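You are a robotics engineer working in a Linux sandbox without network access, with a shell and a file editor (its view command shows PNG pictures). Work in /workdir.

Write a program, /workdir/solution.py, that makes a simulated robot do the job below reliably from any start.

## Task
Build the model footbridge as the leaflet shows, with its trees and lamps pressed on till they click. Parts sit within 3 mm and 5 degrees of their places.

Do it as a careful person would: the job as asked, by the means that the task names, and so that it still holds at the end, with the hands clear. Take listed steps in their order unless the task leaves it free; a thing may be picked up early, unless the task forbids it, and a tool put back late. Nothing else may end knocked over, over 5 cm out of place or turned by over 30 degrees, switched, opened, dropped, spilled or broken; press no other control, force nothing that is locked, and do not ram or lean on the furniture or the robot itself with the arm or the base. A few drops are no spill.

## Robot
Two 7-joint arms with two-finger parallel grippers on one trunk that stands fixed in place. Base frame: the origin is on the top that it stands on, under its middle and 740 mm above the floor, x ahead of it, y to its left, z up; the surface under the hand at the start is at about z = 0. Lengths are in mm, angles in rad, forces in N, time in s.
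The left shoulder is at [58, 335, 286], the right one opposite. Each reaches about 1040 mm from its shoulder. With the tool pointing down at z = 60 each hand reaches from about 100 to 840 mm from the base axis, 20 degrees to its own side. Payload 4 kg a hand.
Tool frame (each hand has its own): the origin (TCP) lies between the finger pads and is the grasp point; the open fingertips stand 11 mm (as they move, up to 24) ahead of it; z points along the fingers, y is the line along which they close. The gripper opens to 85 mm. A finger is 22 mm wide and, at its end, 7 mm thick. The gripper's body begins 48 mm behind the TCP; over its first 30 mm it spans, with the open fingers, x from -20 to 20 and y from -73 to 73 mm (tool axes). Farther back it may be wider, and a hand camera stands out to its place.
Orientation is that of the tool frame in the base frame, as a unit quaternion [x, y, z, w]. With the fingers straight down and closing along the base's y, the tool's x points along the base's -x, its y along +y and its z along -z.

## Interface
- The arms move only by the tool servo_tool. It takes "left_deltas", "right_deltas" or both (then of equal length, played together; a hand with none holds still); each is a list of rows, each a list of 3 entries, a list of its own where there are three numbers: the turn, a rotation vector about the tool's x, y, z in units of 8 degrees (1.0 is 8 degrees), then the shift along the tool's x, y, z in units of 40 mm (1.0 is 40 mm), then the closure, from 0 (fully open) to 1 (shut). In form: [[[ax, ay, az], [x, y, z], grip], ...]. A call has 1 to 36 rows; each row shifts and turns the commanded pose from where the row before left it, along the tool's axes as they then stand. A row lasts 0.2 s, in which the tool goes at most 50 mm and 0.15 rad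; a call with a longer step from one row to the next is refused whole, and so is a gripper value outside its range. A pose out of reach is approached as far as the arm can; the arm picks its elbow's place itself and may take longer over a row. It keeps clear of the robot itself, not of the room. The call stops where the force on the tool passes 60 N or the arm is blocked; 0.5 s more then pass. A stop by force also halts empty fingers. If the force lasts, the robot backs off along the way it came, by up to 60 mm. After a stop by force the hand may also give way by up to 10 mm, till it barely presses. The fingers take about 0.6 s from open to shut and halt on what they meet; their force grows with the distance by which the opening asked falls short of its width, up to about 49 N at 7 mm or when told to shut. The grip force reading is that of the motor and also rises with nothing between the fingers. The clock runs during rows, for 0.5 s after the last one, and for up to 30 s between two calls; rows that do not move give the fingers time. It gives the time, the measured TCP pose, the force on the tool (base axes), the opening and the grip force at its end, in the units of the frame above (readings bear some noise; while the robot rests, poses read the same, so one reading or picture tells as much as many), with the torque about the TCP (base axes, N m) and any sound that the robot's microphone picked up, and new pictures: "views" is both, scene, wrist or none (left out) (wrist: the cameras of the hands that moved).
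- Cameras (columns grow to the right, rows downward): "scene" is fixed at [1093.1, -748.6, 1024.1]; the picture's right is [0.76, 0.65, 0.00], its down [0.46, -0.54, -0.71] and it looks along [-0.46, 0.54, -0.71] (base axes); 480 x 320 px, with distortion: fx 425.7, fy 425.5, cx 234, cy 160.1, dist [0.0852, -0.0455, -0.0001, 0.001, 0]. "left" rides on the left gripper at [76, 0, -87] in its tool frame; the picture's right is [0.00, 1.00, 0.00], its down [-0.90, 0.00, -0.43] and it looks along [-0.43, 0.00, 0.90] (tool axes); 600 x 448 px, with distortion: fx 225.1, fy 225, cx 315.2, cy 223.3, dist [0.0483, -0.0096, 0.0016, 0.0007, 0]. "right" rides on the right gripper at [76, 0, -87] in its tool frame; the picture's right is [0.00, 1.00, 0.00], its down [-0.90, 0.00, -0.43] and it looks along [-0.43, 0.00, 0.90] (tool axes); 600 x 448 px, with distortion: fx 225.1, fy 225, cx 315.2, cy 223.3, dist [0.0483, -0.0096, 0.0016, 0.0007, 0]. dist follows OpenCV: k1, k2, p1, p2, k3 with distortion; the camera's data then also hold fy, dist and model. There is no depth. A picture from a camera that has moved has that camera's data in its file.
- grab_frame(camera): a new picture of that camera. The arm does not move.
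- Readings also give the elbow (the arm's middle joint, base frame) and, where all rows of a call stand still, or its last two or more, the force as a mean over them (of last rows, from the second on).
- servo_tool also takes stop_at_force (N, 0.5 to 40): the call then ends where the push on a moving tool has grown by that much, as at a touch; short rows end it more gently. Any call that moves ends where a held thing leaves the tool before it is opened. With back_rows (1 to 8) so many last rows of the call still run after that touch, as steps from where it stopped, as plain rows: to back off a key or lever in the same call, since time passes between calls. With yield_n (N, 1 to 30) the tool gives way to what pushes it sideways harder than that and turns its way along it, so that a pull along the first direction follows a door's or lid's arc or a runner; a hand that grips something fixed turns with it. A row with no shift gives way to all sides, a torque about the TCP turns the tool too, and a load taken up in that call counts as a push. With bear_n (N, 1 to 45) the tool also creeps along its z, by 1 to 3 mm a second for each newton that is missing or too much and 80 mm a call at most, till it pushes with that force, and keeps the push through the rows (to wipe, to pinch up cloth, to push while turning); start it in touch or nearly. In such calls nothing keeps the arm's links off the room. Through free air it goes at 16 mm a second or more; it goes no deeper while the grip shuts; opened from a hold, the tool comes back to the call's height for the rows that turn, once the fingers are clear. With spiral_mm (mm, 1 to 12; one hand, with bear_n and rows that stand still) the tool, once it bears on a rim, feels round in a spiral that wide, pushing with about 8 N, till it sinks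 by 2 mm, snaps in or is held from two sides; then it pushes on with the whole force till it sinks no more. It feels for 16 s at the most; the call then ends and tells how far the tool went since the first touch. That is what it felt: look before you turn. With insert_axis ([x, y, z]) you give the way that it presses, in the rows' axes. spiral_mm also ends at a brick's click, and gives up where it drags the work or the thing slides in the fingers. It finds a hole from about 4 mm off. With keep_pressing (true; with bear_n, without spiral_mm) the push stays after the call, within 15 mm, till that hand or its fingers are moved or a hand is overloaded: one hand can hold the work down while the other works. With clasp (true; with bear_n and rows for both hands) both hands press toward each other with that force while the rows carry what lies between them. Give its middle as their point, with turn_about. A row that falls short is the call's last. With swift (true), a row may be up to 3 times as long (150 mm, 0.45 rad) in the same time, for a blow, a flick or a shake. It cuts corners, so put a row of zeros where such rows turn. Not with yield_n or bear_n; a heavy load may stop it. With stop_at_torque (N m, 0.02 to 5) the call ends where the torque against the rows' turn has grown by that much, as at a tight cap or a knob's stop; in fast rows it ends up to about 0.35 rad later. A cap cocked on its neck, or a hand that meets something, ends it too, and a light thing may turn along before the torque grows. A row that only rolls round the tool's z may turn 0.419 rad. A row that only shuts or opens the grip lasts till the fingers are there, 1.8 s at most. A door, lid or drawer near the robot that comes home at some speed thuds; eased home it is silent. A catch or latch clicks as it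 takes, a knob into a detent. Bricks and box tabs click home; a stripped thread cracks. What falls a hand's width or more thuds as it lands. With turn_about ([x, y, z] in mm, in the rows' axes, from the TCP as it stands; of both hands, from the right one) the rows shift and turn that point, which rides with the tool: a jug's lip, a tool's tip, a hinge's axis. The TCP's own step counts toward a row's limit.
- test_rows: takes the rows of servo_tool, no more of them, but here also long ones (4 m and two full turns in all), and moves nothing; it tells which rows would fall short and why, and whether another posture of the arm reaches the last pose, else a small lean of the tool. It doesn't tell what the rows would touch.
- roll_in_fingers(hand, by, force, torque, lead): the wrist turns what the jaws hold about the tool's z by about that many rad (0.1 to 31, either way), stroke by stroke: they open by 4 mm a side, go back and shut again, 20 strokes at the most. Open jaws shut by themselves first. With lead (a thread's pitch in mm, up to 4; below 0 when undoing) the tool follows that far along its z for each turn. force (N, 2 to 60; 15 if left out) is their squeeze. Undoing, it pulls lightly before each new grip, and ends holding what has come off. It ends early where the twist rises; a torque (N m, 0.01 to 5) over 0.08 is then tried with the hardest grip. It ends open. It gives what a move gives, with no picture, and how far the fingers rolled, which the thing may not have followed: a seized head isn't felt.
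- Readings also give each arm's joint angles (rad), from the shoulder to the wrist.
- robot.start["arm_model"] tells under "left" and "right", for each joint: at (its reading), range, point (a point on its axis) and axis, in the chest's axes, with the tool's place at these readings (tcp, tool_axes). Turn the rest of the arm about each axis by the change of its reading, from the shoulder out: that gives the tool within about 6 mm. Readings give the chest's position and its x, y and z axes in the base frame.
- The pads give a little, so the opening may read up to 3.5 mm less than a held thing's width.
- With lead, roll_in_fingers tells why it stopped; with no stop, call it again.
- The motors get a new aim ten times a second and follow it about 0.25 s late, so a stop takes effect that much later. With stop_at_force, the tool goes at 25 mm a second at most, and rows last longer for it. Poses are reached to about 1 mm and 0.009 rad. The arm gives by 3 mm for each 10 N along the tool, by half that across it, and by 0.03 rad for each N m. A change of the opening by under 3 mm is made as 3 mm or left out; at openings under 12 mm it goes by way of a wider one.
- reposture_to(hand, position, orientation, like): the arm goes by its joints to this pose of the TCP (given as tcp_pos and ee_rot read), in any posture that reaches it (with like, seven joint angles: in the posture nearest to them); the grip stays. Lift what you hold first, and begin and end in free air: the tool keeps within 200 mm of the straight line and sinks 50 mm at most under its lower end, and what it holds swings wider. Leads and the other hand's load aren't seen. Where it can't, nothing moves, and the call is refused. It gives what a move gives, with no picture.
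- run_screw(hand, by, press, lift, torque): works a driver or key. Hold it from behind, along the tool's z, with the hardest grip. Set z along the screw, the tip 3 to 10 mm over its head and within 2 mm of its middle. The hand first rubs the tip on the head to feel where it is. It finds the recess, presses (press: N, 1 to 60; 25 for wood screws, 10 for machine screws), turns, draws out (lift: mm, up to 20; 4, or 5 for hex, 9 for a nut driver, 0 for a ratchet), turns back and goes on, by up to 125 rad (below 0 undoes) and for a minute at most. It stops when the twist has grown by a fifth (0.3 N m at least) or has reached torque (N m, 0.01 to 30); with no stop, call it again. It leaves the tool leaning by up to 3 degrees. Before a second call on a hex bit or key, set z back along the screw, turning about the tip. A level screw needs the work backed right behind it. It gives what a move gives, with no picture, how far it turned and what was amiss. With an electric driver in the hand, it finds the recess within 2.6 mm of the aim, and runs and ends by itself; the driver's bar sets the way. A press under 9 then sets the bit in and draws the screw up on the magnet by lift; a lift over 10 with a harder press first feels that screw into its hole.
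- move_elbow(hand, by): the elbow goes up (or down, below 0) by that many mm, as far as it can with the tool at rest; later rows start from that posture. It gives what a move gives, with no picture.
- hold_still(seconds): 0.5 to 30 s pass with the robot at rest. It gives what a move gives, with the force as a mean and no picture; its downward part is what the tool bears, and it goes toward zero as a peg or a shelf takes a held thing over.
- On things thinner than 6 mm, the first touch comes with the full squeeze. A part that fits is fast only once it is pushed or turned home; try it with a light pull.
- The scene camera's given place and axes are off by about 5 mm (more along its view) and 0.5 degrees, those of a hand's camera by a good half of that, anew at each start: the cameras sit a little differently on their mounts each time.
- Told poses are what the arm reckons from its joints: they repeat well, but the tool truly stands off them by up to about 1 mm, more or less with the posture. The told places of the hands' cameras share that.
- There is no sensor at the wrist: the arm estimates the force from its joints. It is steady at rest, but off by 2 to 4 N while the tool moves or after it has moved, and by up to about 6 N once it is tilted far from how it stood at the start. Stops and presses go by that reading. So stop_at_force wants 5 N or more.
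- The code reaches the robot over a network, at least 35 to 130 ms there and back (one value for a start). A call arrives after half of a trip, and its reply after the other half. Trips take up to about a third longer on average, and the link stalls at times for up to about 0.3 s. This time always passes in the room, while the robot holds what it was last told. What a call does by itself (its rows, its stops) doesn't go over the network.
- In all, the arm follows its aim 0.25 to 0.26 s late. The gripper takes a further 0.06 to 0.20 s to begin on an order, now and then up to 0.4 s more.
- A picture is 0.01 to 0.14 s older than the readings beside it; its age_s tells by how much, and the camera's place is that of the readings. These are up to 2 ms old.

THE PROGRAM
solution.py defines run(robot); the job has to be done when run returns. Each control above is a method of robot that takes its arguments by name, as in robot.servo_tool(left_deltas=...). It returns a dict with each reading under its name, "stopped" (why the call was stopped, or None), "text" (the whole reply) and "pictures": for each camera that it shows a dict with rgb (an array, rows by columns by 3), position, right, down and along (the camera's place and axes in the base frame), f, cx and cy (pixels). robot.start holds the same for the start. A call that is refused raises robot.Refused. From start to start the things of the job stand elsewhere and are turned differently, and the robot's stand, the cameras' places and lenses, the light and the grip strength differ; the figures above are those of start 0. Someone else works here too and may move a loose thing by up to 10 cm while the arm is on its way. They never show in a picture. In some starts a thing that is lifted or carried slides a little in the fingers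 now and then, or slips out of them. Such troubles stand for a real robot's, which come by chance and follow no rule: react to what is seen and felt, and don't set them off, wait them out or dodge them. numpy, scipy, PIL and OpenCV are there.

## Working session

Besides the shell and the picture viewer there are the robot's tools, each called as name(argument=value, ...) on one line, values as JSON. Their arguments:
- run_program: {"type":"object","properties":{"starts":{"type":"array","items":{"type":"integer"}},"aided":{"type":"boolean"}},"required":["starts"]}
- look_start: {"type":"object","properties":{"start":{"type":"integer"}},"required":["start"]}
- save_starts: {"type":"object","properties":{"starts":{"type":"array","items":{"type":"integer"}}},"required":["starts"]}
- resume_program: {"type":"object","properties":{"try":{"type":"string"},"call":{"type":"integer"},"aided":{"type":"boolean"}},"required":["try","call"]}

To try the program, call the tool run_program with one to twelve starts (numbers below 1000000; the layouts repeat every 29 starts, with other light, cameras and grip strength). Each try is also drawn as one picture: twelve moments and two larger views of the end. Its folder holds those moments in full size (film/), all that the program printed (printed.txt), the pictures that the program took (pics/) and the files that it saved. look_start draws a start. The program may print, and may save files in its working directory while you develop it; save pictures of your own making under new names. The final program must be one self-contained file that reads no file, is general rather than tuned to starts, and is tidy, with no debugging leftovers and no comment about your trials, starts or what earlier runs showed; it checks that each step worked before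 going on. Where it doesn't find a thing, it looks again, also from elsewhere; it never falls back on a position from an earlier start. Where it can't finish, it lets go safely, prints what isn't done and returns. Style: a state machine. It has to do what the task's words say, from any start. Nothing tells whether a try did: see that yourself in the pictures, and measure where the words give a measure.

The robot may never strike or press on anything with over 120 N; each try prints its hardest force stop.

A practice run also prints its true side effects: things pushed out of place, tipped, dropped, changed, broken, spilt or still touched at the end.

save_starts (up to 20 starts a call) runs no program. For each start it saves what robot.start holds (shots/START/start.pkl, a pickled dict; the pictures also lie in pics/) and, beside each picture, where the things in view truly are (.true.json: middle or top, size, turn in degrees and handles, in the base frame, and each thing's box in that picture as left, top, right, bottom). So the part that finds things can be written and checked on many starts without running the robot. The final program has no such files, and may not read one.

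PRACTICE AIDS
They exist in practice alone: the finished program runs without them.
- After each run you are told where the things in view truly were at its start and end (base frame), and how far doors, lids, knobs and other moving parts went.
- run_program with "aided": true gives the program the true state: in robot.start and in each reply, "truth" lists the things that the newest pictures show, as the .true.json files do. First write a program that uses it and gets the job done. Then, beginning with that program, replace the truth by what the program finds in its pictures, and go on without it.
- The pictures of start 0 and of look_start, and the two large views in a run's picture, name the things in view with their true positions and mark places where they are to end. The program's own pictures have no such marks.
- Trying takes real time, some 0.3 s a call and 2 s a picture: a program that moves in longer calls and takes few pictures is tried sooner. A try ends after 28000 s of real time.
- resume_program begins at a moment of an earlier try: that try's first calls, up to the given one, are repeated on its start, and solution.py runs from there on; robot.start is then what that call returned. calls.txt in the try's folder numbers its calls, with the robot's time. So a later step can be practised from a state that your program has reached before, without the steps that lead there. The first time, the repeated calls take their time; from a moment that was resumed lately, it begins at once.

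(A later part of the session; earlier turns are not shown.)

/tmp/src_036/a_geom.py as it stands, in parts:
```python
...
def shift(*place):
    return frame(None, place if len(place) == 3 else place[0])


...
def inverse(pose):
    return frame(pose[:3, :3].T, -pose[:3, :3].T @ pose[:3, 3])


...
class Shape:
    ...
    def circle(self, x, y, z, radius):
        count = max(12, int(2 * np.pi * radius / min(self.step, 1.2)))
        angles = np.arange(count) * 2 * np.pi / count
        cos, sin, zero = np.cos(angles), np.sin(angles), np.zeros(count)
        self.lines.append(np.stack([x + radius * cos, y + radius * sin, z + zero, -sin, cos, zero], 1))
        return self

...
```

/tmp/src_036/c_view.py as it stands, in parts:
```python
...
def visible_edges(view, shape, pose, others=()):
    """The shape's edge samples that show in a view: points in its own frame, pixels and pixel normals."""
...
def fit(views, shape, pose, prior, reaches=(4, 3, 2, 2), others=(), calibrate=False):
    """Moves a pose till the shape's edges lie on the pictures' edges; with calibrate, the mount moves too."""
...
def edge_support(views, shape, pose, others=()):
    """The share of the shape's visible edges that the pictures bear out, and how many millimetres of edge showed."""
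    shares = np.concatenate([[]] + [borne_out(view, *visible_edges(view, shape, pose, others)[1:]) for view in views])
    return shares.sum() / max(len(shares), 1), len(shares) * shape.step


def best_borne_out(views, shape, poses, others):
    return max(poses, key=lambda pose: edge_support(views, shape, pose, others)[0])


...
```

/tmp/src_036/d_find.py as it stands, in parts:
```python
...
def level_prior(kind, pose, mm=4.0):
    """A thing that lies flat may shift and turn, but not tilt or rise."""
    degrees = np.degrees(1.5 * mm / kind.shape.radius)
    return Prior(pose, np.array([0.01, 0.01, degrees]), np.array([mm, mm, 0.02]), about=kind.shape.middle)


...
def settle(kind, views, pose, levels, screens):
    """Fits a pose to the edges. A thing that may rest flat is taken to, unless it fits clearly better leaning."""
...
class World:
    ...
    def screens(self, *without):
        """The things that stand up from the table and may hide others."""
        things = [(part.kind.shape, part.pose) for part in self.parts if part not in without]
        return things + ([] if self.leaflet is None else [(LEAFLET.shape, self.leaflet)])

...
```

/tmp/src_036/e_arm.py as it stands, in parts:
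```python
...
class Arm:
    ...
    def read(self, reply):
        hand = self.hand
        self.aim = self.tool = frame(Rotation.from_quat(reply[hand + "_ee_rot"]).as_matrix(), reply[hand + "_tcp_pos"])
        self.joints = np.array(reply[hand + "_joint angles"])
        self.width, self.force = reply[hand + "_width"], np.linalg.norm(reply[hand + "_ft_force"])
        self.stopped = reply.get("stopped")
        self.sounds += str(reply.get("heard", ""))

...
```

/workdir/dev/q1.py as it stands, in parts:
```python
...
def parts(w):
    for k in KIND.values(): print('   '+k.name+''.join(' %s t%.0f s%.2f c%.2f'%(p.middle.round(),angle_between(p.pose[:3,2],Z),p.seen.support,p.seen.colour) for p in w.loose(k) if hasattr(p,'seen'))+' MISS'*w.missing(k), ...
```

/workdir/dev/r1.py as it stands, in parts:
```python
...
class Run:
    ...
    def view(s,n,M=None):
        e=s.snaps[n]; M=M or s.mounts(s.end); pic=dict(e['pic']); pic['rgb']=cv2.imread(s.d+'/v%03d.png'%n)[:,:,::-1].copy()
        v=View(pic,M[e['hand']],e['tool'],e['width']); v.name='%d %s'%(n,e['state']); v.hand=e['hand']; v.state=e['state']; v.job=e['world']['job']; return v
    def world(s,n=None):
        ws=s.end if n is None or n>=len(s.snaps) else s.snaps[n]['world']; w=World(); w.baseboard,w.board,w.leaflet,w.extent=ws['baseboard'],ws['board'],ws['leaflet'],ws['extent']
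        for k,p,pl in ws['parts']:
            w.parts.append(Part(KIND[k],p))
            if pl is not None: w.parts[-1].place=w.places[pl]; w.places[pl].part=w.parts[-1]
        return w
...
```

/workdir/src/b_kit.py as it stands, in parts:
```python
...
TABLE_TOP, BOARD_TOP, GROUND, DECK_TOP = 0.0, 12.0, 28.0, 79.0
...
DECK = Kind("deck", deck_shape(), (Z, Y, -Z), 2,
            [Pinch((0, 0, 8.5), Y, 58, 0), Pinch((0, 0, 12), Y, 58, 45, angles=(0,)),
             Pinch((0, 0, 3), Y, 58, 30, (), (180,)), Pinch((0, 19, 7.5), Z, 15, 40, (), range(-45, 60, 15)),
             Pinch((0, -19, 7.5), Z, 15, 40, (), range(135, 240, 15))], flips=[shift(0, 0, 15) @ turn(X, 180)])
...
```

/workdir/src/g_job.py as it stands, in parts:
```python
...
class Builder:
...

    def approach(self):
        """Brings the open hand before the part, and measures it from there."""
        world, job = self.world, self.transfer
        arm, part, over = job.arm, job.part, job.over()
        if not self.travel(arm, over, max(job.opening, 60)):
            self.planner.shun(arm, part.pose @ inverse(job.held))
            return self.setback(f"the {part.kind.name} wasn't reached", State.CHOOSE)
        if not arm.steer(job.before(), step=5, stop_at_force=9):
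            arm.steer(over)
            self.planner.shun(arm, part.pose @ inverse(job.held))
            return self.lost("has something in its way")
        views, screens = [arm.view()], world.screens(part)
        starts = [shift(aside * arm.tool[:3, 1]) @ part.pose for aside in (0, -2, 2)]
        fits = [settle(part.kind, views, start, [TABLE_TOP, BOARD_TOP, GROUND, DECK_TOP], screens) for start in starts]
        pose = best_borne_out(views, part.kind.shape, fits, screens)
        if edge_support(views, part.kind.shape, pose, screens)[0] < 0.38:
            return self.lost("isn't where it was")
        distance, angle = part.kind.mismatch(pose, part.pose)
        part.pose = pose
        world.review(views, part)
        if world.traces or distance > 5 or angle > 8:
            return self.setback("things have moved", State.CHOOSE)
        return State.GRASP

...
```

```bash
cd /workdir && sed -n 300,498p src/d_find.py; grep "FORGET\|settle\|plan" runs/038_start249/log.txt | head -50 | cut -c1-150
```

```text
        return [view.outside(table, *self.extent) | view.covered(known, 2) for view in views]

    def is_on_table(self, point):
        x, y, _ = carry(inverse(self.board), point)
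        return self.extent[0] + 40 < x < self.extent[1] - 40 and self.extent[2] + 40 < y < self.extent[3] - 40

    def is_near_board(self, points):
        return np.all(np.abs(carry(inverse(self.board), points)[..., :2]) < (480, 240), -1)

    def note_fall(self, point):
        """A part that has fallen from a point may lie on the baseboard, or on the deck."""
        deck = [(part.kind.shape, part.pose) for part in self.built() if part.kind is DECK]
        self.levels = self.levels[:4] + ([GROUND, DECK_TOP] if gap(COLUMN, shift(point), deck, 1) < 1 else [GROUND])

    def loose(self, kind=None):
        return [part for part in self.parts if part.place is None and kind in (None, part.kind)]

    def built(self):
        return [place.part for place in self.places if place.part]

    def missing(self, kind):
        return sum(place.kind is kind for place in self.places) - sum(part.kind is kind for part in self.parts)

    @property
    def has_all_parts(self):
        return len(self.parts) == len(self.places)

    def open_places(self):
        """The empty places of the leaflet's first step that isn't finished."""
        return next(filter(None, ([place for place in step if place.part is None] for step in self.steps)), [])

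    def with_parts(self, changes):
        """The world as it would be with some parts replaced by others."""
        world = copy.copy(self)
        world.parts = [changes.get(part, part) for part in self.parts]
        return world

    def foreseen(self, kind):
        """The world as it may be when the turn comes to the last part of a kind."""
        earlier = list(itertools.takewhile(lambda place: place.kind is not kind, self.places))
        alike = [place for place in self.places if place.kind is kind and kind is not DECK]
        world = copy.copy(self)
        world.parts = [Part(place.kind, self.baseboard @ place.pose) for place in earlier + alike]
        world.parts += [part for part in self.parts if all(part.kind is not place.kind for place in earlier)]
        return world

    def borne_by(self, place):
        return [other for other in self.places if place in dict(other.holds)]

    def target(self, place):
        """The pose that a part takes in a place, given where the parts that carry it truly stand."""
        if not place.holds:
            return self.baseboard @ place.pose
        planned = np.array([point for _, point in place.holds]) * [1, 1, 0]
        actual = np.array([carry(inverse(self.baseboard) @ holder.part.pose @ inverse(holder.pose), point)
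                           for holder, point in place.holds]) * [1, 1, 0]
        actual -= np.clip(actual - planned, -place.play, place.play)
        spin = turn(Z, heading(actual[1] - actual[0]) - heading(planned[1] - planned[0]))
        return self.baseboard @ shift(actual.mean(0)) @ spin @ shift(-planned.mean(0)) @ place.pose

    def goals(self, kind):
        return [self.target(place) for place in self.open_places() if place.kind is kind]

    def sits_in(self, part, place):
        distance, angle = part.kind.mismatch(part.pose, self.baseboard @ place.pose)
        return distance < 2.8 and angle < 4.7

    def way_onto_board(self):
        """The shift that brings an overhanging baseboard onto the project board, as far as there is room; or None."""
        corners = carry(inverse(self.board) @ self.baseboard, BASEBOARD.shape.corners)
        beyond = np.clip(corners, (-400, -160, -50), (400, 160, 50)) - corners
        way = self.board[:3, :3] @ np.clip(beyond.max(0) + beyond.min(0), -32, 32)
        ways = [share * way + aside * self.board[:3, 0] for share in (1, 0.8, 0.6) for aside in (0, -10, 10, -20, 20)]
        rooms = [gap(BASEBOARD.shape, shift(way) @ self.baseboard, self.things(), 3) for way in ways]
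        return ways[np.argmax(rooms)] if np.linalg.norm(way) > 8 and max(rooms) > 0 else None

    def sway(self, views):
        """How far leaning trusses carry the cross beams to one side."""
        asides = []
        for beam in [part for part in self.built() if part.kind is BEAM]:
            starts = [shift(aside * self.baseboard[:3, 1]) @ beam.pose for aside in (0, -3, 3)]
            screens = self.screens(beam)
            fits = [fit(views, BEAM.shape, start, Prior(start, 1, 1), (3, 2, 2), screens) for start in starts]
            asides.append((inverse(self.baseboard) @ best_borne_out(views, BEAM.shape, fits, screens))[1, 3])
        return abs(np.median(asides))

    def build_in(self, part, place):
        part.pose = min((part.pose @ twin for twin in part.kind.twins),
                        key=lambda pose: apart(pose, self.baseboard @ place.pose)[1])
        part.place, place.part = place, part

    def take_out(self, part):
        if part.place:
            part.place.part = part.place = None

    def forget(self, part):
        self.take_out(part)
        self.parts.remove(part)
        self.traces.append(part.middle * [1, 1, 0] + BOARD_TOP * Z)

    def move_baseboard(self, pose):
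        for part in self.built():
            part.pose = pose @ inverse(self.baseboard) @ part.pose
        self.baseboard = pose

    def fit_baseboard(self, views, reaches=(5, 3, 2, 2)):
        """The baseboard's pose as these views show it, or None if it isn't about where it was."""
        level = shift(*self.baseboard[:2, 3], GROUND) @ turn(Z, heading(self.baseboard[:3, 0]))
        prior, screens = Prior(level, np.array([0.3, 0.3, 1]), np.array([2, 2, 0.8])), self.screens()
        pose = fit(views, BASEBOARD.shape, self.baseboard, prior, reaches, screens)
        return pose if edge_support(views, BASEBOARD.shape, pose, screens)[0] > 0.42 else None

    def track_baseboard(self, views, reaches=(5, 3, 2, 2)):
        pose = self.fit_baseboard(views, reaches)
        if pose is not None:
            self.move_baseboard(pose)
        return pose is not None

    def refind_baseboard(self, views):
        """Searches the views for a baseboard that has been moved."""
        before, pose = self.baseboard, find_flat(BASEBOARD, views, self.random, GROUND - 14)
        if pose is not None:
            self.move_baseboard(min((pose @ twin for twin in BASEBOARD.twins), key=lambda pose: apart(pose, before)[1]))
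            if self.track_baseboard(views, (10, 6, 4, 3, 2, 2)):
                return True
        self.move_baseboard(before)
        return False

    def anchored(self, views):
        """Those views that show the baseboard, each put right for what its arm stood off the told pose."""
        fitted = [(view, pose) for view in views for pose in [self.fit_baseboard([view])] if pose is not None]
        for view, pose in fitted:
            view.told, view.tool = (self.baseboard @ inverse(pose) @ told for told in (view.told, view.tool))
        return [view for view, _ in fitted]

    def refit(self, part, views, degrees, mm):
        """Fits a part anew near its known pose; gives how well the views bear it out, or None if it hardly shows."""
        shape, screens = part.kind.shape, self.screens(part)
        reaches = (3, 2, 2) if np.max(mm) < 1 else (5, 3, 2, 2)
        prior = Prior(part.pose, np.array(degrees), np.array(mm), self.baseboard, shape.middle)
        pose = fit(views, shape, part.pose, prior, reaches, screens)
        support, length = edge_support(views, shape, pose, screens)
        if length < 2.5 * shape.radius:
            return None
        if support > 0.35:
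            part.pose = pose
        return support

    def review(self, views, *without):
        """Forgets the loose parts that these views show to be gone."""
        for part in self.loose():
            near = [view for view in views if np.linalg.norm(view.eye - part.middle) < 330]
            shape, screens = part.kind.shape, self.screens(part)
            if near and part not in without:
                pose = fit(near, shape, part.pose, Prior(part.pose, 1, 1.5, about=shape.middle), (3, 2), screens)
                support, length = edge_support(near, shape, pose, screens)
                if length > 4 * shape.radius and support < 0.25:
                    self.forget(part)

    def calibrate(self, views):
        """Finds how a hand's camera sits, and which way round the baseboard lies, from its views of the baseboard."""
        mount, trials = views[0].mount, []
        for twin in BASEBOARD.twins:
            mount.error, pose = np.eye(4), self.baseboard @ twin
            pose = fit(views, BASEBOARD.shape, pose, level_prior(BASEBOARD, pose), (10, 6, 4, 3, 2, 2), calibrate=True)
            trials.append((edge_support(views, BASEBOARD.shape, pose)[0], pose, mount.error))
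        support, self.baseboard, mount.error = max(trials, key=lambda trial: trial[0])
        return support > 0.5

    def find_bench(self, views):
        """Finds the project board, the leaflet and the table's rim."""
        hiding = [(BASEBOARD.shape, self.baseboard)]
        blanks = [view.covered(hiding, 2) for view in views]
        board = find_flat(BOARD, views, self.random, TABLE_TOP, facing_robot(self.baseboard) @ shift(0, -70, 0), blanks)
        if board is None:
            return False
        self.board = fit_along(BOARD, views, board, X, hiding)
        self.extent = table_extent(views, self.board)
        behind_board = self.board @ shift(0, 190, 0) @ turn(Z, -90)
        leaflet = find_flat(LEAFLET, views, self.random, TABLE_TOP, behind_board, blanks)
        if leaflet is not None:
            self.leaflet = fit_along(LEAFLET, views, leaflet, Y, hiding)
        return leaflet is not None

    def find_missing(self, views):
        """Searches the views for every part whose place isn't known, the bigger ones first."""
        for kind in (DECK, TRUSS, PIER, STAIR, TREE, BEAM, LAMP):
            while views and self.missing(kind):
                seen = find_part(kind, views, self)
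                if seen is None:
                    break
                self.parts.append(Part(kind, seen.pose))
                self.parts[-1].seen = seen  #DEV

    def find_afresh(self, views):
        """Searches the views for all loose parts, in case a wrong one hides a missing one; keeps the fuller list."""
        known, self.parts = self.parts, self.built()
        self.find_missing(views)
        self.parts = max(known, self.parts, key=len)
  plan pier [556. 162.  36.] left place 0 cost 10 width 30 open 48/38 lean 0/0 cam 97/-0 tcp in part [ 0.    0.   36.74]
  settle: change 0.4 0.2 support 0.71 321
  settle: change 2.2 0.2 support 0.71 321
  settle: change 1.9 0.2 support 0.71 321
  hold: from planned [ 0.27  0.17 -0.39] r[ 0.03 -0.38 -0.05] support 0.63
  hold: from planned [-0.32  0.17 -0.12] r[ 0.05 -0.01 -0.1 ] support 0.67
  plan pier [529. 100.  36.] right place 1 cost 11 width 30 open 48/38 lean 0/0 cam 180/180 tcp in part [ 0.    0.   36.74]
  settle: change 1.7 0.3 support 0.55 316
  settle: change 3.0 0.2 support 0.55 316
  settle: change 2.2 0.3 support 0.55 316
  FORGET tree [447. 136.  27.]
  plan pier [528. 101.  36.] right place 1 cost 11 width 30 open 48/38 lean 0/0 cam -180/180 tcp in part [ 0.    0.   36.74]
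  settle: change 0.1 0.1 support 0.56 325
  settle: change 2.0 0.1 support 0.56 325
  settle: change 2.0 0.2 support 0.56 327
  FORGET stair [417. 223.  38.]
  plan pier [528. 101.  36.] right place 1 cost 11 width 30 open 48/38 lean 0/0 cam 180/180 tcp in part [ 0.    0.   36.74]
  settle: change 0.1 0.1 support 0.54 327
  settle: change 1.9 0.1 support 0.54 327
  settle: change 2.1 0.1 support 0.54 327
  FORGET stair [417. 222.  38.]
  plan pier [528. 101.  36.] right place 1 cost 11 width 30 open 48/38 lean 0/0 cam 180/180 tcp in part [ 0.    0.   36.74]
  settle: change 0.2 0.2 support 0.56 319
  settle: change 2.2 0.2 support 0.56 319
  settle: change 1.8 0.2 support 0.56 319
  FORGET stair [417. 222.  38.]
  plan pier [528. 101.  36.] right place 1 cost 11 width 30 open 48/38 lean 0/0 cam -180/180 tcp in part [ 0.    0.   36.74]
  settle: change 0.2 0.3 support 0.59 325
  settle: change 1.8 0.3 support 0.59 325
  settle: change 2.1 0.3 support 0.59 325
  FORGET stair [417. 222.  38.]
  plan pier [528. 101.  36.] right place 1 cost 11 width 30 open 48/38 lean 0/0 cam 180/180 tcp in part [ 0.    0.   36.74]
  settle: change 0.2 0.2 support 0.56 328
  settle: change 1.9 0.2 support 0.56 328
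  settle: change 2.1 0.3 support 0.56 328
  FORGET stair [417. 222.  38.]
  plan pier [528. 101.  36.] right place 1 cost 11 width 30 open 48/38 lean 0/0 cam -180/180 tcp in part [ 0.    0.   36.74]
  settle: change 0.1 0.2 support 0.60 324
  settle: change 1.9 0.2 support 0.59 324
  settle: change 2.1 0.2 support 0.60 324
  hold: from planned [-0.75 -0.2   0.61] r[0.14 0.86 0.08] support 0.48
  hold: from planned [-1.01 -0.1   0.73] r[ 0.42  1.07 -0.1 ] support 0.57
  plan deck [ 614. -165.   19.] right place 2 cost 18 width 58 open 76/66 lean 0/0 cam -90/-90 tcp in part [ 0.    0.   22.07]
  settle: change 1.8 0.5 support 0.55 1390
  settle: change 1.5 0.2 support 0.24 1394
  settle: change 1.8 0.5 support 0.55 1390
  hold: from planned [ 0.08 -0.13  1.19] r[0.11 0.   0.1 ] support 0.58
  FORGET deck [ 495. -160.  137.]
  FORGET deck [ 560. -158.   20.]
  FORGET deck [ 560. -159.   19.]
```

```bash
cd /workdir && tail -32 runs/038_start254/log.txt | cut -c1-200; cat dev/mont.py | head -30; grep -n "view 35\|view 30" runs/038_start249/log.txt
```

```text
  t833.6 r tcp[455.2 -69.6 111.9] w56.7 g37 F[-0.  1. -1.]  
ALIGN
  view 82 right
  slide: best 0.81 held 0.81 [-0. -0.  0.] r[0. 0. 0.] 
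  hold: from planned [0.38 0.12 0.68] r[0.09 0.03 0.  ] support 0.66
  baseboard [454.9 -69.9  27.7] e[-0.1  0.  90. ] support 0.81 573
  refit pier [105.   -0.5  -0.1] e[-0.1 -0.4 -0.2] support None
  refit pier [-105.1   -0.5    0.3] e[-0.2  0.   0.1] support None
  t835.6 r tcp[454.8 -68.8 101.5] w56.7 g36 F[ 0. -0. -1.] off [ 0.72  0.13 15.06] 0.21  
SEAT
  t837.2 r tcp[454.7 -68.6  98.6] w56.7 g36 F[ 0. -0.  0.] off [ 0.98  0.23 12.16] 0.20 stopped in row 5 (right hand): touch 
  t839.0 r tcp[454.6 -68.9 112.7] w56.7 g36 F[ 0. -1. -0.] off [ 0.65  0.35 26.26] 0.22  
  SETBACK the deck stood on a rim
ALIGN
  view 83 right
  slide: best 0.80 held 0.80 [-0. -0.  0.] r[0. 0. 0.] 
  hold: from planned [0.4  0.14 0.74] r[ 0.19 -0.06 -0.01] support 0.68
  baseboard [454.8 -69.8  27.9] e[-0.1 -0.  90. ] support 0.82 573
  refit pier [105.   -0.5  -0.1] e[-0.1 -0.4 -0.2] support None
  refit pier [-105.1   -0.5    0.3] e[-0.2  0.   0.1] support None
  t841.0 r tcp[454.9 -69.5 101.5] w56.7 g37 F[ 1. -1. -1.] off [-0.1  -0.08 14.77] 0.15  
SEAT
  t842.7 r tcp[455.  -69.2  98.6] w56.7 g36 F[ 1. -1.  1.] off [ 0.23 -0.14 11.87] 0.15 stopped in row 6 (right hand): touch 
  t859.8 r tcp[454.9 -71.6  99.1] w56.7 g36 F[4. 1. 6.] off [-2.14 -0.21 12.37] 0.78  {'the right tool went since the first touch': [-0.2, -2.3, 0.5]}
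  t861.6 r tcp[451.1 -71.7 108.5] w56.7 g36 F[ 1.  0. -2.] off [-2.24  3.58 21.77] 0.53  
  SETBACK the deck stood on a rim
FINISH
  t863.1 r tcp[451.7 -72.6  99.1] w56.7 g36 F[ 0. -1.  5.] stopped in row 4 (right hand): touch 
  t864.5 r tcp[451.6 -72.7  99.1] w66.0 g0 F[ 1. -2.  1.]  
  t866.0 r tcp[451.1 -72.6 130.1] w66.0 g0 F[ 0. -1. -0.]  
  t870.1 r tcp[ 407.3 -514.3  330.3] w85.2 g0 F[ 1.  1. -1.]  
  t872.0 r tcp[ 407.5 -514.1  329.7] w85.2 g0 F[ 1. -0.  0.]  
import sys,pickle,numpy as np,cv2
# mont.py out cols scale files...
out,cols,sc=sys.argv[1],int(sys.argv[2]),float(sys.argv[3])
ims=[]
for f in sys.argv[4:]:
    crop=None
    if ':' in f: f,c=f.split(':'); crop=list(map(int,c.split(',')))
    im=pickle.load(open(f,'rb'))['pic']['rgb'][:,:,::-1] if f.endswith('pkl') else cv2.imread(f)
    if crop: im=im[crop[1]:crop[3],crop[0]:crop[2]]
    im=cv2.resize(np.ascontiguousarray(im),None,fx=sc,fy=sc,interpolation=cv2.INTER_CUBIC)
    cv2.putText(im,f.split('/')[-1],(3,14),0,0.5,(255,0,255),1)
    ims.append(im)
h=max(i.shape[0] for i in ims);w=max(i.shape[1] for i in ims)
rows=(len(ims)+cols-1)//cols
W=np.zeros((rows*h,cols*w,3),np.uint8)
for k,i in enumerate(ims): W[k//cols*h:k//cols*h+i.shape[0],k%cols*w:k%cols*w+i.shape[1]]=i
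cv2.imwrite(out,W)
152:  view 30 right
190:  view 35 right
```

```bash
cd /workdir && cat > dev/u10.py <<'EOF'
exec(open('/workdir/dev/r1.py').read())
ims=[]
for run,n in (('038_start254',68),('038_start254',66),('038_start249',30),('038_start254',67)):
    r=Run(run); v=r.view(n); w=r.world(n); im=cv2.resize(v.rgb,None,fx=1.5,fy=1.5,interpolation=cv2.INTER_CUBIC)
    for p in w.parts:
        pose=p.pose
        if v.job and v.job['index'] is not None and w.parts[v.job['index']] is p and v.state=='align': pose=v.tool@v.job['held']
        pts,px,nm=visible_edges(v,p.kind.shape,pose,w.screens(p))
        for x,y in px[::3]: cv2.circle(im,(int(x*1.5+.25),int(y*1.5+.25)),0,(0,255,255),1)
    ims.append(im)
cv2.imwrite('/tmp/a.png',np.vstack([np.hstack(ims[:2]),np.hstack(ims[2:])])[:,:,::-1])
EOF
python3 dev/u10.py
```

```text
(no output)
```

View /tmp/a.png

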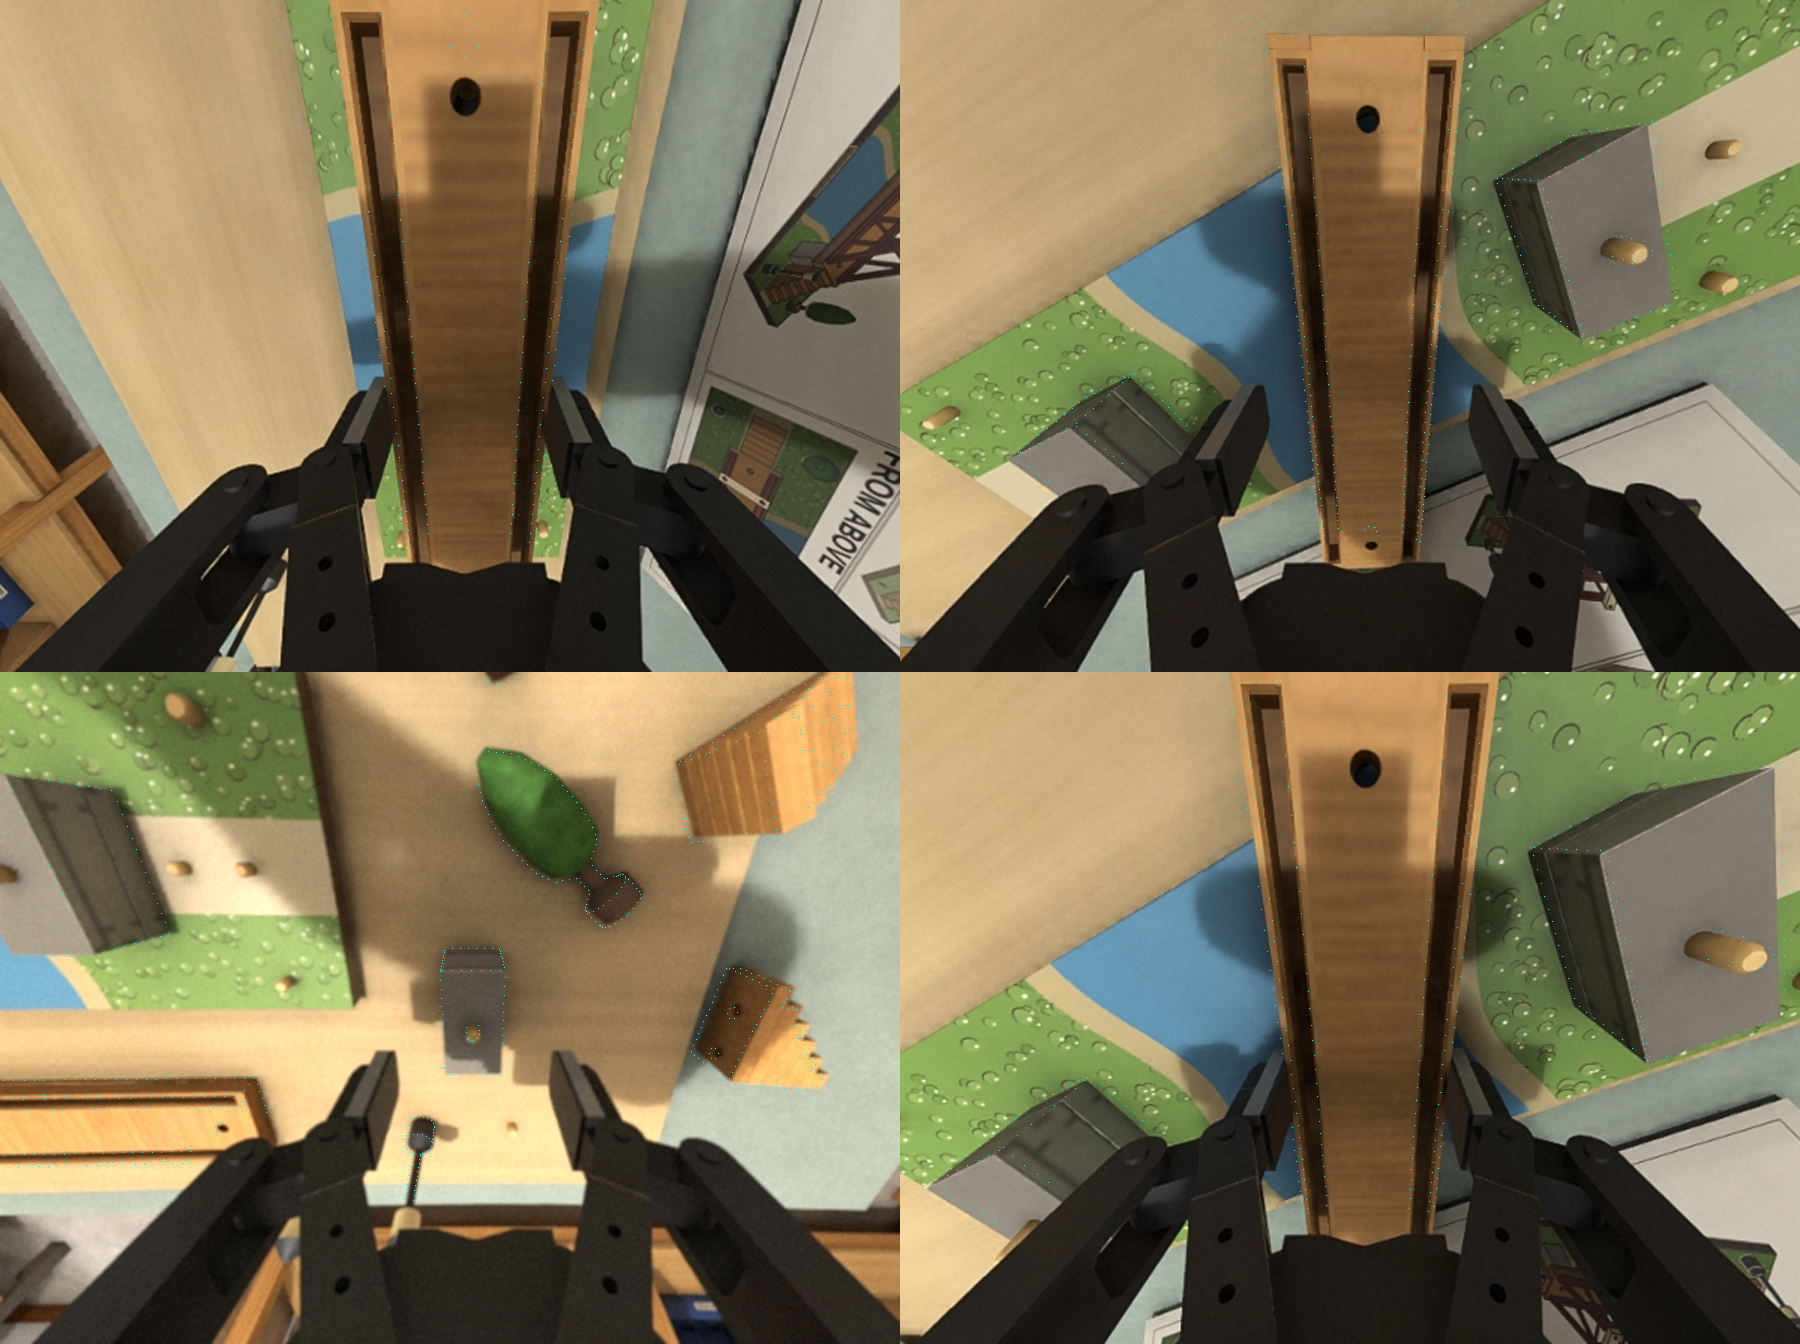

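```bash
cd /workdir && grep -n "^def visible_edges" -A200 src/c_view.py | sed -n 1,125p
```

```text
176:def visible_edges(view, shape, pose, others=()):
177-    """The shape's edge samples that show in a view: points in its own frame, pixels and pixel normals."""
178-    points, along = shape.outline(carry(inverse(pose), view.eye))
179-    world = carry(pose, points)
180-    seen = view.sees(world, others)
181-    points, world, along = points[seen], world[seen], along[seen] @ pose[:3, :3].T
182-    pixels = view.project(world)[0]
183-    tangents = view.project(world + 0.1 * along)[0] - pixels
184-    lengthy = np.abs(np.sum(along * unit(world - view.eye), 1)) < 0.96
185-    normals = unit(tangents) @ np.array([[0.0, 1.0], [-1.0, 0.0]])
186-    return points[lengthy], pixels[lengthy], normals[lengthy]
187-
188-
189-def scan(image, pixels, normals, reach):
190-    """The picture along each normal, in half pixels, smoothed along the edge."""
191-    steps = np.arange(-2 * reach - 2, 2 * reach + 3) / 2
192-    line = pixels[:, None] + steps[None, :, None] * normals[:, None]
193-    side = (normals @ np.array([[0.0, 1.0], [-1.0, 0.0]]))[:, None]
194-    return (sample(image, line - side) + sample(image, line) + sample(image, line + side)) / 3, steps
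195-
196-
197-def best_peaks(strength, steps, reach):
198-    """Offset and height of the peak in each row that is both strong and near."""
199-    middle = strength[:, 1:-1]
200-    peak = (middle >= strength[:, :-2]) & (middle > strength[:, 2:])
201-    merit = np.sqrt(np.maximum(middle, 0)) * peak * np.exp(-0.5 * (steps[1:-1] / (0.8 * reach)) ** 2)
202-    row, best = np.arange(len(middle)), merit.argmax(1)
203-    before, at, after = strength[row, best], strength[row, best + 1], strength[row, best + 2]
204-    fine = 0.25 * (before - after) / np.minimum(before - 2 * at + after, -1e-9)
205-    return steps[best + 1] + np.clip(fine, -0.5, 0.5), at * (merit[row, best] > 0)
206-
207-
208-def sharpness(step, brightness):
209-    """How surely a step in tone is an edge, from 0 to 1."""
210-    contrast = step / (brightness + 40)
211-    return contrast ** 2 / (contrast ** 2 + 0.05 ** 2)
212-
213-
214-def match_edges(view, pixels, normals, reach):
215-    """Offsets along the normals to the picture's edges, and a weight for each."""
216-    tones, steps = scan(view.tone, pixels, normals, reach)
217-    strength = np.linalg.norm(tones[:, 2:] - tones[:, :-2], axis=2)
218-    offsets, height = best_peaks(strength, steps[1:-1], reach)
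219-    return offsets, sharpness(height, tones[:, :, 0].mean(1))
220-
221-
222-class Prior:
223-    """What is known of a pose beforehand: spreads of turn (degrees) and shift (mm) in the given axes."""
224-
225-    def __init__(self, pose, degrees, mm, axes=np.eye(3), about=(0, 0, 0)):
226-        self.pose, self.about = pose, np.array(about, float)
227-        self.scale = np.zeros((6, 6))
228-        self.scale[:3, :3] = axes[:3, :3].T / (np.radians(degrees) * np.ones(3))[:, None]
229-        self.scale[3:, 3:] = axes[:3, :3].T / (mm * np.ones(3))[:, None]
230-
231-    def residual(self, pose):
232-        moved = carry(pose, self.about) - carry(self.pose, self.about)
233-        return self.scale @ np.concatenate([rotvec(pose[:3, :3] @ self.pose[:3, :3].T), moved])
234-
235-
236-def fit(views, shape, pose, prior, reaches=(4, 3, 2, 2), others=(), calibrate=False):
237-    """Moves a pose till the shape's edges lie on the pictures' edges; with calibrate, the mount moves too."""
238-    mount_scale = np.diag([1 / 0.01] * 3 + [1 / 4.0] * 3)
239-    for reach in reaches:
240-        matches = []
241-        for view in views:
242-            points, pixels, normals = visible_edges(view, shape, pose, others)
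243-            if len(points) > 3:
244-                offsets, weights = match_edges(view, pixels, normals, reach)
245-                pull = np.einsum("ni,nij->nj", normals, view.gradient(carry(pose, points)))
246-                matches.append((view, points, pixels + offsets[:, None] * normals, normals, weights, pull))
247-        if not matches:
248-            return pose
249-        for spread in (0.8 * reach, 0.5 * reach, 0.3 * reach, 0.25 * reach):
250-            pivot = carry(pose, prior.about)
251-            system, wanted = np.zeros((12, 12)), np.zeros(12)
252-            for view, points, targets, normals, weights, pull in matches:
253-                world = carry(pose, points)
254-                misses = np.sum((targets - view.project(world)[0]) * normals, 1)
255-                rows = np.hstack([np.cross(world - pivot, pull), pull, np.zeros((len(pull), 6))])
256-                if calibrate:
257-                    axes = view.camera[:3, :3]
258-                    rows[:, 6:] = -np.hstack([np.cross(world - view.eye, pull) @ axes, pull @ axes])
259-                weighted = rows * (weights / (1 + (misses / spread) ** 2) ** 2)[:, None]
260-                system += weighted.T @ rows
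261-                wanted += weighted.T @ misses
262-            system[:6, :6] += prior.scale.T @ prior.scale
263-            wanted[:6] -= prior.scale.T @ prior.residual(pose)
264-            system[6:, 6:] += mount_scale ** 2
265-            if calibrate:
266-                mount = views[0].mount
267-                wanted[6:] -= mount_scale ** 2 @ np.concatenate([rotvec(mount.error), mount.error[:3, 3]])
268-            step = np.linalg.solve(system, wanted)
269-            pose = shift(pivot) @ twist(step[:6]) @ shift(-pivot) @ pose
270-            if calibrate:
271-                mount.error = mount.error @ twist(step[6:])
272-    return pose
273-
274-
275-def borne_out(view, pixels, normals):
276-    """How well the picture bears out an edge at each pixel, from 0 to 1."""
277-    offsets, weights = match_edges(view, pixels, normals, 2)
278-    return weights * np.exp(-0.5 * (offsets / 0.7) ** 2)
279-
280-
281-def edge_support(views, shape, pose, others=()):
282-    """The share of the shape's visible edges that the pictures bear out, and how many millimetres of edge showed."""
283-    shares = np.concatenate([[]] + [borne_out(view, *visible_edges(view, shape, pose, others)[1:]) for view in views])
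284-    return shares.sum() / max(len(shares), 1), len(shares) * shape.step
285-
286-
287-def best_borne_out(views, shape, poses, others):
288-    return max(poses, key=lambda pose: edge_support(views, shape, pose, others)[0])
289-
290-
291-class Palette:
292-    """Scores poses of a shape by the colours that they cover, in pictures where other things are blanked out."""
293-
294-    def __init__(self, views, shape, blanks=None):
295-        points, normals, paints = shape.skin
296-        self.paints = list(dict.fromkeys(paints[np.isin(paints, list(PAINTS))]))
297-        kept = np.isin(paints, self.paints)
298-        self.points = np.float32(np.vstack([points[kept].T, np.ones(kept.sum())]))
299-        self.faces = np.float32(np.vstack([normals[kept].T, -np.sum(points * normals, 1)[kept]]))
300-        self.layers = np.array([self.paints.index(paint) for paint in paints[kept]])
```

```bash
cd /workdir && cat > dev/u11.py <<'EOF'
exec(open('/workdir/dev/r1.py').read())
import os
n_=0
for d in sorted(glob.glob('/workdir/runs/0[23][0-9]_*/snaps.pkl'))[::-1][:70]:
    r=Run(os.path.dirname(d))
    for n,e in enumerate(r.snaps):
        j=e['world']['job']
        if e['state']=='approach' and j and j['kind']=='deck':
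            v=r.view(n); w=r.world(n); p=w.parts[j['index']]; sc=w.screens(p); views=[v]
            fits=[settle(DECK,views,shift(a*v.tool[:3,1])@p.pose,[TABLE_TOP,BOARD_TOP,GROUND,DECK_TOP],sc) for a in (0,-2,2)]
            pose=best_borne_out(views,DECK.shape,fits,sc); s0=edge_support(views,DECK.shape,pose,sc)[0]; t0=time.time()
            starts=[pose@shift(a*X) for a in range(-108,109,6)]
            fits=[fit(views,DECK.shape,s,level_prior(DECK,s),(8,5,3,2),sc) for s in starts]
            S=np.array([edge_support(views,DECK.shape,f,sc)[0] for f in fits]); off=np.array([(inverse(pose)@f)[0,3] for f in fits]); b=S.argmax()
            other=S[np.abs(off-off[b])>3]; 
            print(d.split('/')[-2],n,'s0 %.2f best %.2f at %.1f next %.2f at %.0f'%(s0,S[b],off[b],other.max(),off[np.abs(off-off[b])>3][other.argmax()]),'%.1fs'%(time.time()-t0),flush=True)
EOF
python3 dev/u11.py
```

```text
038_start259 30 s0 0.69 best 0.69 at 0.0 next 0.65 at -22 1.2s
038_start259 36 s0 0.76 best 0.76 at -0.0 next 0.72 at -22 1.1s
038_start254 30 s0 0.71 best 0.71 at 0.0 next 0.68 at -6 1.0s
038_start254 36 s0 0.70 best 0.70 at -0.0 next 0.67 at 5 1.0s
038_start254 50 s0 0.79 best 0.79 at -0.0 next 0.71 at -5 0.6s
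038_start254 58 s0 0.95 best 0.95 at -0.0 next 0.95 at 12 1.0s
038_start254 66 s0 0.69 best 0.76 at 10.7 next 0.71 at 18 0.9s
038_start254 73 s0 0.63 best 0.69 at 10.4 next 0.65 at 5 0.9s
038_start254 80 s0 0.63 best 0.69 at 9.2 next 0.65 at 4 1.0s
038_start249 60 s0 0.55 best 0.55 at 0.0 next 0.51 at -7 1.0s
038_start249 74 s0 0.75 best 0.75 at -0.0 next 0.67 at -18 0.7s
038_start249 78 s0 0.33 best 0.41 at -37.6 next 0.40 at -64 0.8s
038_start249 83 s0 0.93 best 0.93 at -0.2 next 0.93 at -23 1.1s
038_start249 88 s0 0.65 best 0.68 at 23.5 next 0.68 at -54 1.1s
038_start249 94 s0 0.65 best 0.66 at 0.0 next 0.62 at -7 1.0s
038_start248 31 s0 0.67 best 0.67 at 0.0 next 0.63 at -3 1.0s
038_start248 45 s0 0.72 best 0.73 at -0.8 next 0.69 at 73 0.7s
038_start248 53 s0 0.94 best 0.94 at 59.3 next 0.94 at 66 1.1s
038_start248 61 s0 0.72 best 0.72 at 0.0 next 0.70 at -21 1.1s
037_start257 30 s0 0.64 best 0.64 at 0.0 next 0.61 at -7 1.0s
037_start257 36 s0 0.91 best 0.91 at 0.0 next 0.85 at 7 0.7s
037_start257 40 s0 0.37 best 0.41 at 62.0 next 0.41 at 36 0.7s
037_start257 45 s0 0.94 best 0.94 at 18.1 next 0.94 at 12 1.0s
037_start257 53 s0 0.70 best 0.70 at -0.0 next 0.68 at 4 1.0s
037_start254 48 s0 0.70 best 0.70 at -0.0 next 0.66 at -7 1.0s
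037_start251 41 s0 0.55 best 0.55 at -0.0 next 0.52 at -16 1.1s
037_start251 55 s0 0.66 best 0.66 at -0.0 next 0.60 at 7 0.7s
037_start251 63 s0 0.91 best 0.93 at 60.0 next 0.93 at 66 1.1s
037_start251 68 s0 0.38 best 0.52 at 83.7 next 0.51 at 90 0.7s
037_start251 74 s0 0.62 best 0.62 at 0.0 next 0.59 at -16 1.0s
036_start261 33 s0 0.72 best 0.72 at -0.0 next 0.68 at -17 1.0s
036_start261 39 s0 0.69 best 0.69 at -0.0 next 0.64 at 4 1.1s
036_start258 30 s0 0.68 best 0.68 at -0.0 next 0.66 at 4 1.1s
036_start258 36 s0 0.89 best 0.89 at 0.0 next 0.83 at -7 0.7s
036_start258 44 s0 0.91 best 0.92 at 90.6 next 0.92 at 96 1.1s
036_start258 52 s0 0.71 best 0.71 at 0.0 next 0.69 at 4 1.1s
036_start255 45 s0 0.72 best 0.72 at -0.0 next 0.69 at -7 1.1s
036_start255 51 s0 0.77 best 0.77 at -0.0 next 0.74 at -20 1.0s
036_start254 30 s0 0.68 best 0.68 at 0.0 next 0.65 at 4 1.0s
036_start254 52 s0 0.78 best 0.78 at -0.0 next 0.69 at 7 0.7s
036_start254 60 s0 0.93 best 0.93 at -6.0 next 0.93 at 0 1.1s
036_start254 68 s0 0.76 best 0.76 at -0.0 next 0.74 at 4 1.0s
036_start251 30 s0 0.54 best 0.54 at 0.0 next 0.52 at -16 1.0s
036_start251 44 s0 0.62 best 0.62 at -0.0 next 0.58 at -7 0.8s
036_start249 39 s0 0.54 best 0.54 at 0.0 next 0.51 at -7 1.1s
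036_start249 69 s0 0.73 best 0.73 at 0.0 next 0.66 at 19 0.7s
036_start249 78 s0 0.71 best 0.71 at 0.0 next 0.66 at -48 0.8s
036_start249 87 s0 0.61 best 0.61 at -0.0 next 0.57 at -16 1.1s
035_start260 29 s0 0.63 best 0.63 at 0.0 next 0.60 at -17 1.0s
035_start260 43 s0 0.61 best 0.61 at 0.0 next 0.57 at -17 1.0s
035_start257 30 s0 0.69 best 0.69 at -0.0 next 0.67 at -7 1.0s
035_start257 40 s0 0.77 best 0.77 at 0.0 next 0.71 at 7 0.7s
035_start257 48 s0 0.89 best 0.89 at -0.1 next 0.87 at 12 1.1s
035_start257 64 s0 0.67 best 0.67 at -0.0 next 0.65 at -7 0.9s
035_start256 30 s0 0.63 best 0.63 at 0.0 next 0.60 at 7 1.1s
035_start256 36 s0 0.85 best 0.85 at 0.0 next 0.80 at -7 0.7s
035_start256 44 s0 0.91 best 0.91 at -77.8 next 0.91 at -84 1.1s
035_start256 49 s0 0.37 best 0.44 at 51.5 next 0.43 at 59 0.6s
035_start256 58 s0 0.62 best 0.61 at 0.0 next 0.59 at 4 1.1s
035_start250 51 s0 0.57 best 0.56 at -0.0 next 0.55 at 7 1.1s
035_start250 57 s0 0.83 best 0.83 at -0.0 next 0.79 at -7 0.8s
035_start250 65 s0 0.89 best 0.88 at -0.0 next 0.86 at -10 1.2s
035_start250 81 s0 0.56 best 0.56 at -0.0 next 0.54 at 7 1.1s
034_start260 30 s0 0.62 best 0.62 at 0.0 next 0.59 at -17 1.2s
034_start258 30 s0 0.21 best 0.22 at 64.1 next 0.20 at -57 1.1s
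034_start258 35 s0 0.68 best 0.68 at -0.0 next 0.65 at -15 1.1s
034_start258 41 s0 0.78 best 0.78 at -0.0 next 0.75 at -17 1.1s
034_start257 31 s0 0.66 best 0.66 at -0.0 next 0.64 at -7 1.1s
034_start256 35 s0 0.64 best 0.64 at -0.0 next 0.61 at 7 1.1s
034_start251 30 s0 0.53 best 0.53 at -0.0 next 0.50 at -16 1.1s
034_start251 36 s0 0.58 best 0.58 at -0.0 next 0.57 at -16 1.2s
034_start250 55 s0 0.57 best 0.57 at -0.0 next 0.54 at 7 1.1s
033_start260 35 s0 0.63 best 0.62 at 0.0 next 0.59 at -16 1.1s
033_start252 33 s0 0.69 best 0.69 at 0.0 next 0.66 at 5 1.2s
031_start248 30 s0 0.69 best 0.69 at 0.0 next 0.65 at -3 1.1s
031_start247 59 s0 0.53 best 0.53 at 0.0 next 0.50 at -22 1.1s
031_start246 30 s0 0.67 best 0.67 at 0.0 next 0.64 at -15 1.0s
031_start245 34 s0 0.71 best 0.71 at -0.0 next 0.67 at -5 0.9s
031_start244 30 s0 0.70 best 0.70 at 0.0 next 0.66 at -16 1.0s
031_start243 29 s0 0.72 best 0.72 at -0.0 next 0.70 at 5 1.0s
031_start242 37 s0 0.66 best 0.66 at 0.0 next 0.63 at -22 0.9s
031_start241 31 s0 0.59 best 0.60 at 1.2 next 0.58 at -21 1.0s
031_start240 30 s0 0.61 best 0.61 at 0.0 next 0.58 at -7 1.0s
031_start239 30 s0 0.62 best 0.62 at -0.0 next 0.59 at -21 1.0s
031_start238 34 s0 0.70 best 0.70 at 0.0 next 0.68 at -16 1.0s
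031_start237 34 s0 0.70 best 0.70 at 0.0 next 0.66 at -21 1.0s
030_start227 35 s0 0.64 best 0.64 at -0.0 next 0.61 at -17 1.0s
028_start223 33 s0 0.65 best 0.66 at 0.2 next 0.64 at -17 1.0s
028_start222 30 s0 0.68 best 0.66 at -1.8 next 0.66 at -17 1.0s
028_start221 34 s0 0.61 best 0.61 at 0.0 next 0.59 at -17 1.0s
028_start220 30 s0 0.54 best 0.54 at -0.0 next 0.51 at -17 1.0s
028_start219 30 s0 0.69 best 0.69 at -0.0 next 0.65 at 4 1.0s
028_start218 30 s0 0.69 best 0.69 at 0.0 next 0.66 at 7 1.0s
028_start217 30 s0 0.21 best 0.26 at -28.8 next 0.25 at -46 1.0s
028_start217 35 s0 0.64 best 0.64 at 0.0 next 0.61 at -16 1.0s
028_start217 41 s0 0.65 best 0.65 at 0.0 next 0.62 at -16 1.0s
028_start216 29 s0 0.68 best 0.68 at -0.0 next 0.66 at -16 1.0s
028_start215 29 s0 0.67 best 0.67 at -0.0 next 0.65 at 7 1.0s
028_start215 30 s0 0.67 best 0.67 at -0.0 next 0.64 at 7 1.0s
028_start214 29 s0 0.61 best 0.61 at 0.0 next 0.58 at 7 0.9s
028_start213 29 s0 0.04 best 0.13 at 41.3 next 0.12 at 36 0.9s
028_start213 34 s0 0.67 best 0.67 at 0.0 next 0.64 at -15 1.0s
028_start212 40 s0 0.68 best 0.66 at -1.5 next 0.66 at -23 1.1s
026_start211 36 s0 0.66 best 0.66 at -0.0 next 0.62 at 7 1.1s
026_start210 30 s0 0.68 best 0.68 at -0.0 next 0.64 at -22 1.0s
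026_start210 36 s0 0.69 best 0.69 at -0.0 next 0.66 at -16 1.0s
026_start209 31 s0 0.70 best 0.70 at 0.0 next 0.69 at 4 1.0s
026_start208 29 s0 0.70 best 0.70 at -0.0 next 0.66 at -16 1.0s
026_start207 33 s0 0.73 best 0.73 at -0.0 next 0.69 at -22 1.0s
026_start206 31 s0 0.25 best 0.25 at 53.6 next 0.24 at -42 1.0s
026_start206 36 s0 0.65 best 0.65 at 0.0 next 0.60 at -17 1.0s
026_start205 30 s0 0.75 best 0.75 at 0.0 next 0.71 at 4 1.1s
026_start204 30 s0 0.69 best 0.69 at -0.0 next 0.67 at -13 1.0s
026_start204 36 s0 0.69 best 0.69 at 0.0 next 0.67 at -11 0.9s
026_start203 30 s0 0.66 best 0.66 at -0.0 next 0.64 at 7 1.1s
026_start202 29 s0 0.71 best 0.71 at -0.0 next 0.68 at 4 1.0s
026_start200 30 s0 0.71 best 0.71 at 0.0 next 0.67 at -3 0.9s
025_start98 43 s0 0.68 best 0.68 at -0.0 next 0.65 at 7 1.0s
025_start98 66 s0 0.74 best 0.74 at 0.0 next 0.71 at -17 1.1s
025_start92 53 s0 0.67 best 0.66 at -0.0 next 0.64 at 4 0.9s
025_start91 39 s0 0.62 best 0.62 at -0.0 next 0.59 at -21 0.9s
025_start91 155 s0 0.69 best 0.69 at 0.0 next 0.66 at -7 1.0s
025_start90 30 s0 0.66 best 0.66 at 0.0 next 0.63 at -4 1.0s
025_start89 47 s0 0.65 best 0.64 at -0.0 next 0.62 at -16 1.0s
025_start89 57 s0 0.65 best 0.65 at 0.0 next 0.63 at -16 1.1s
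```

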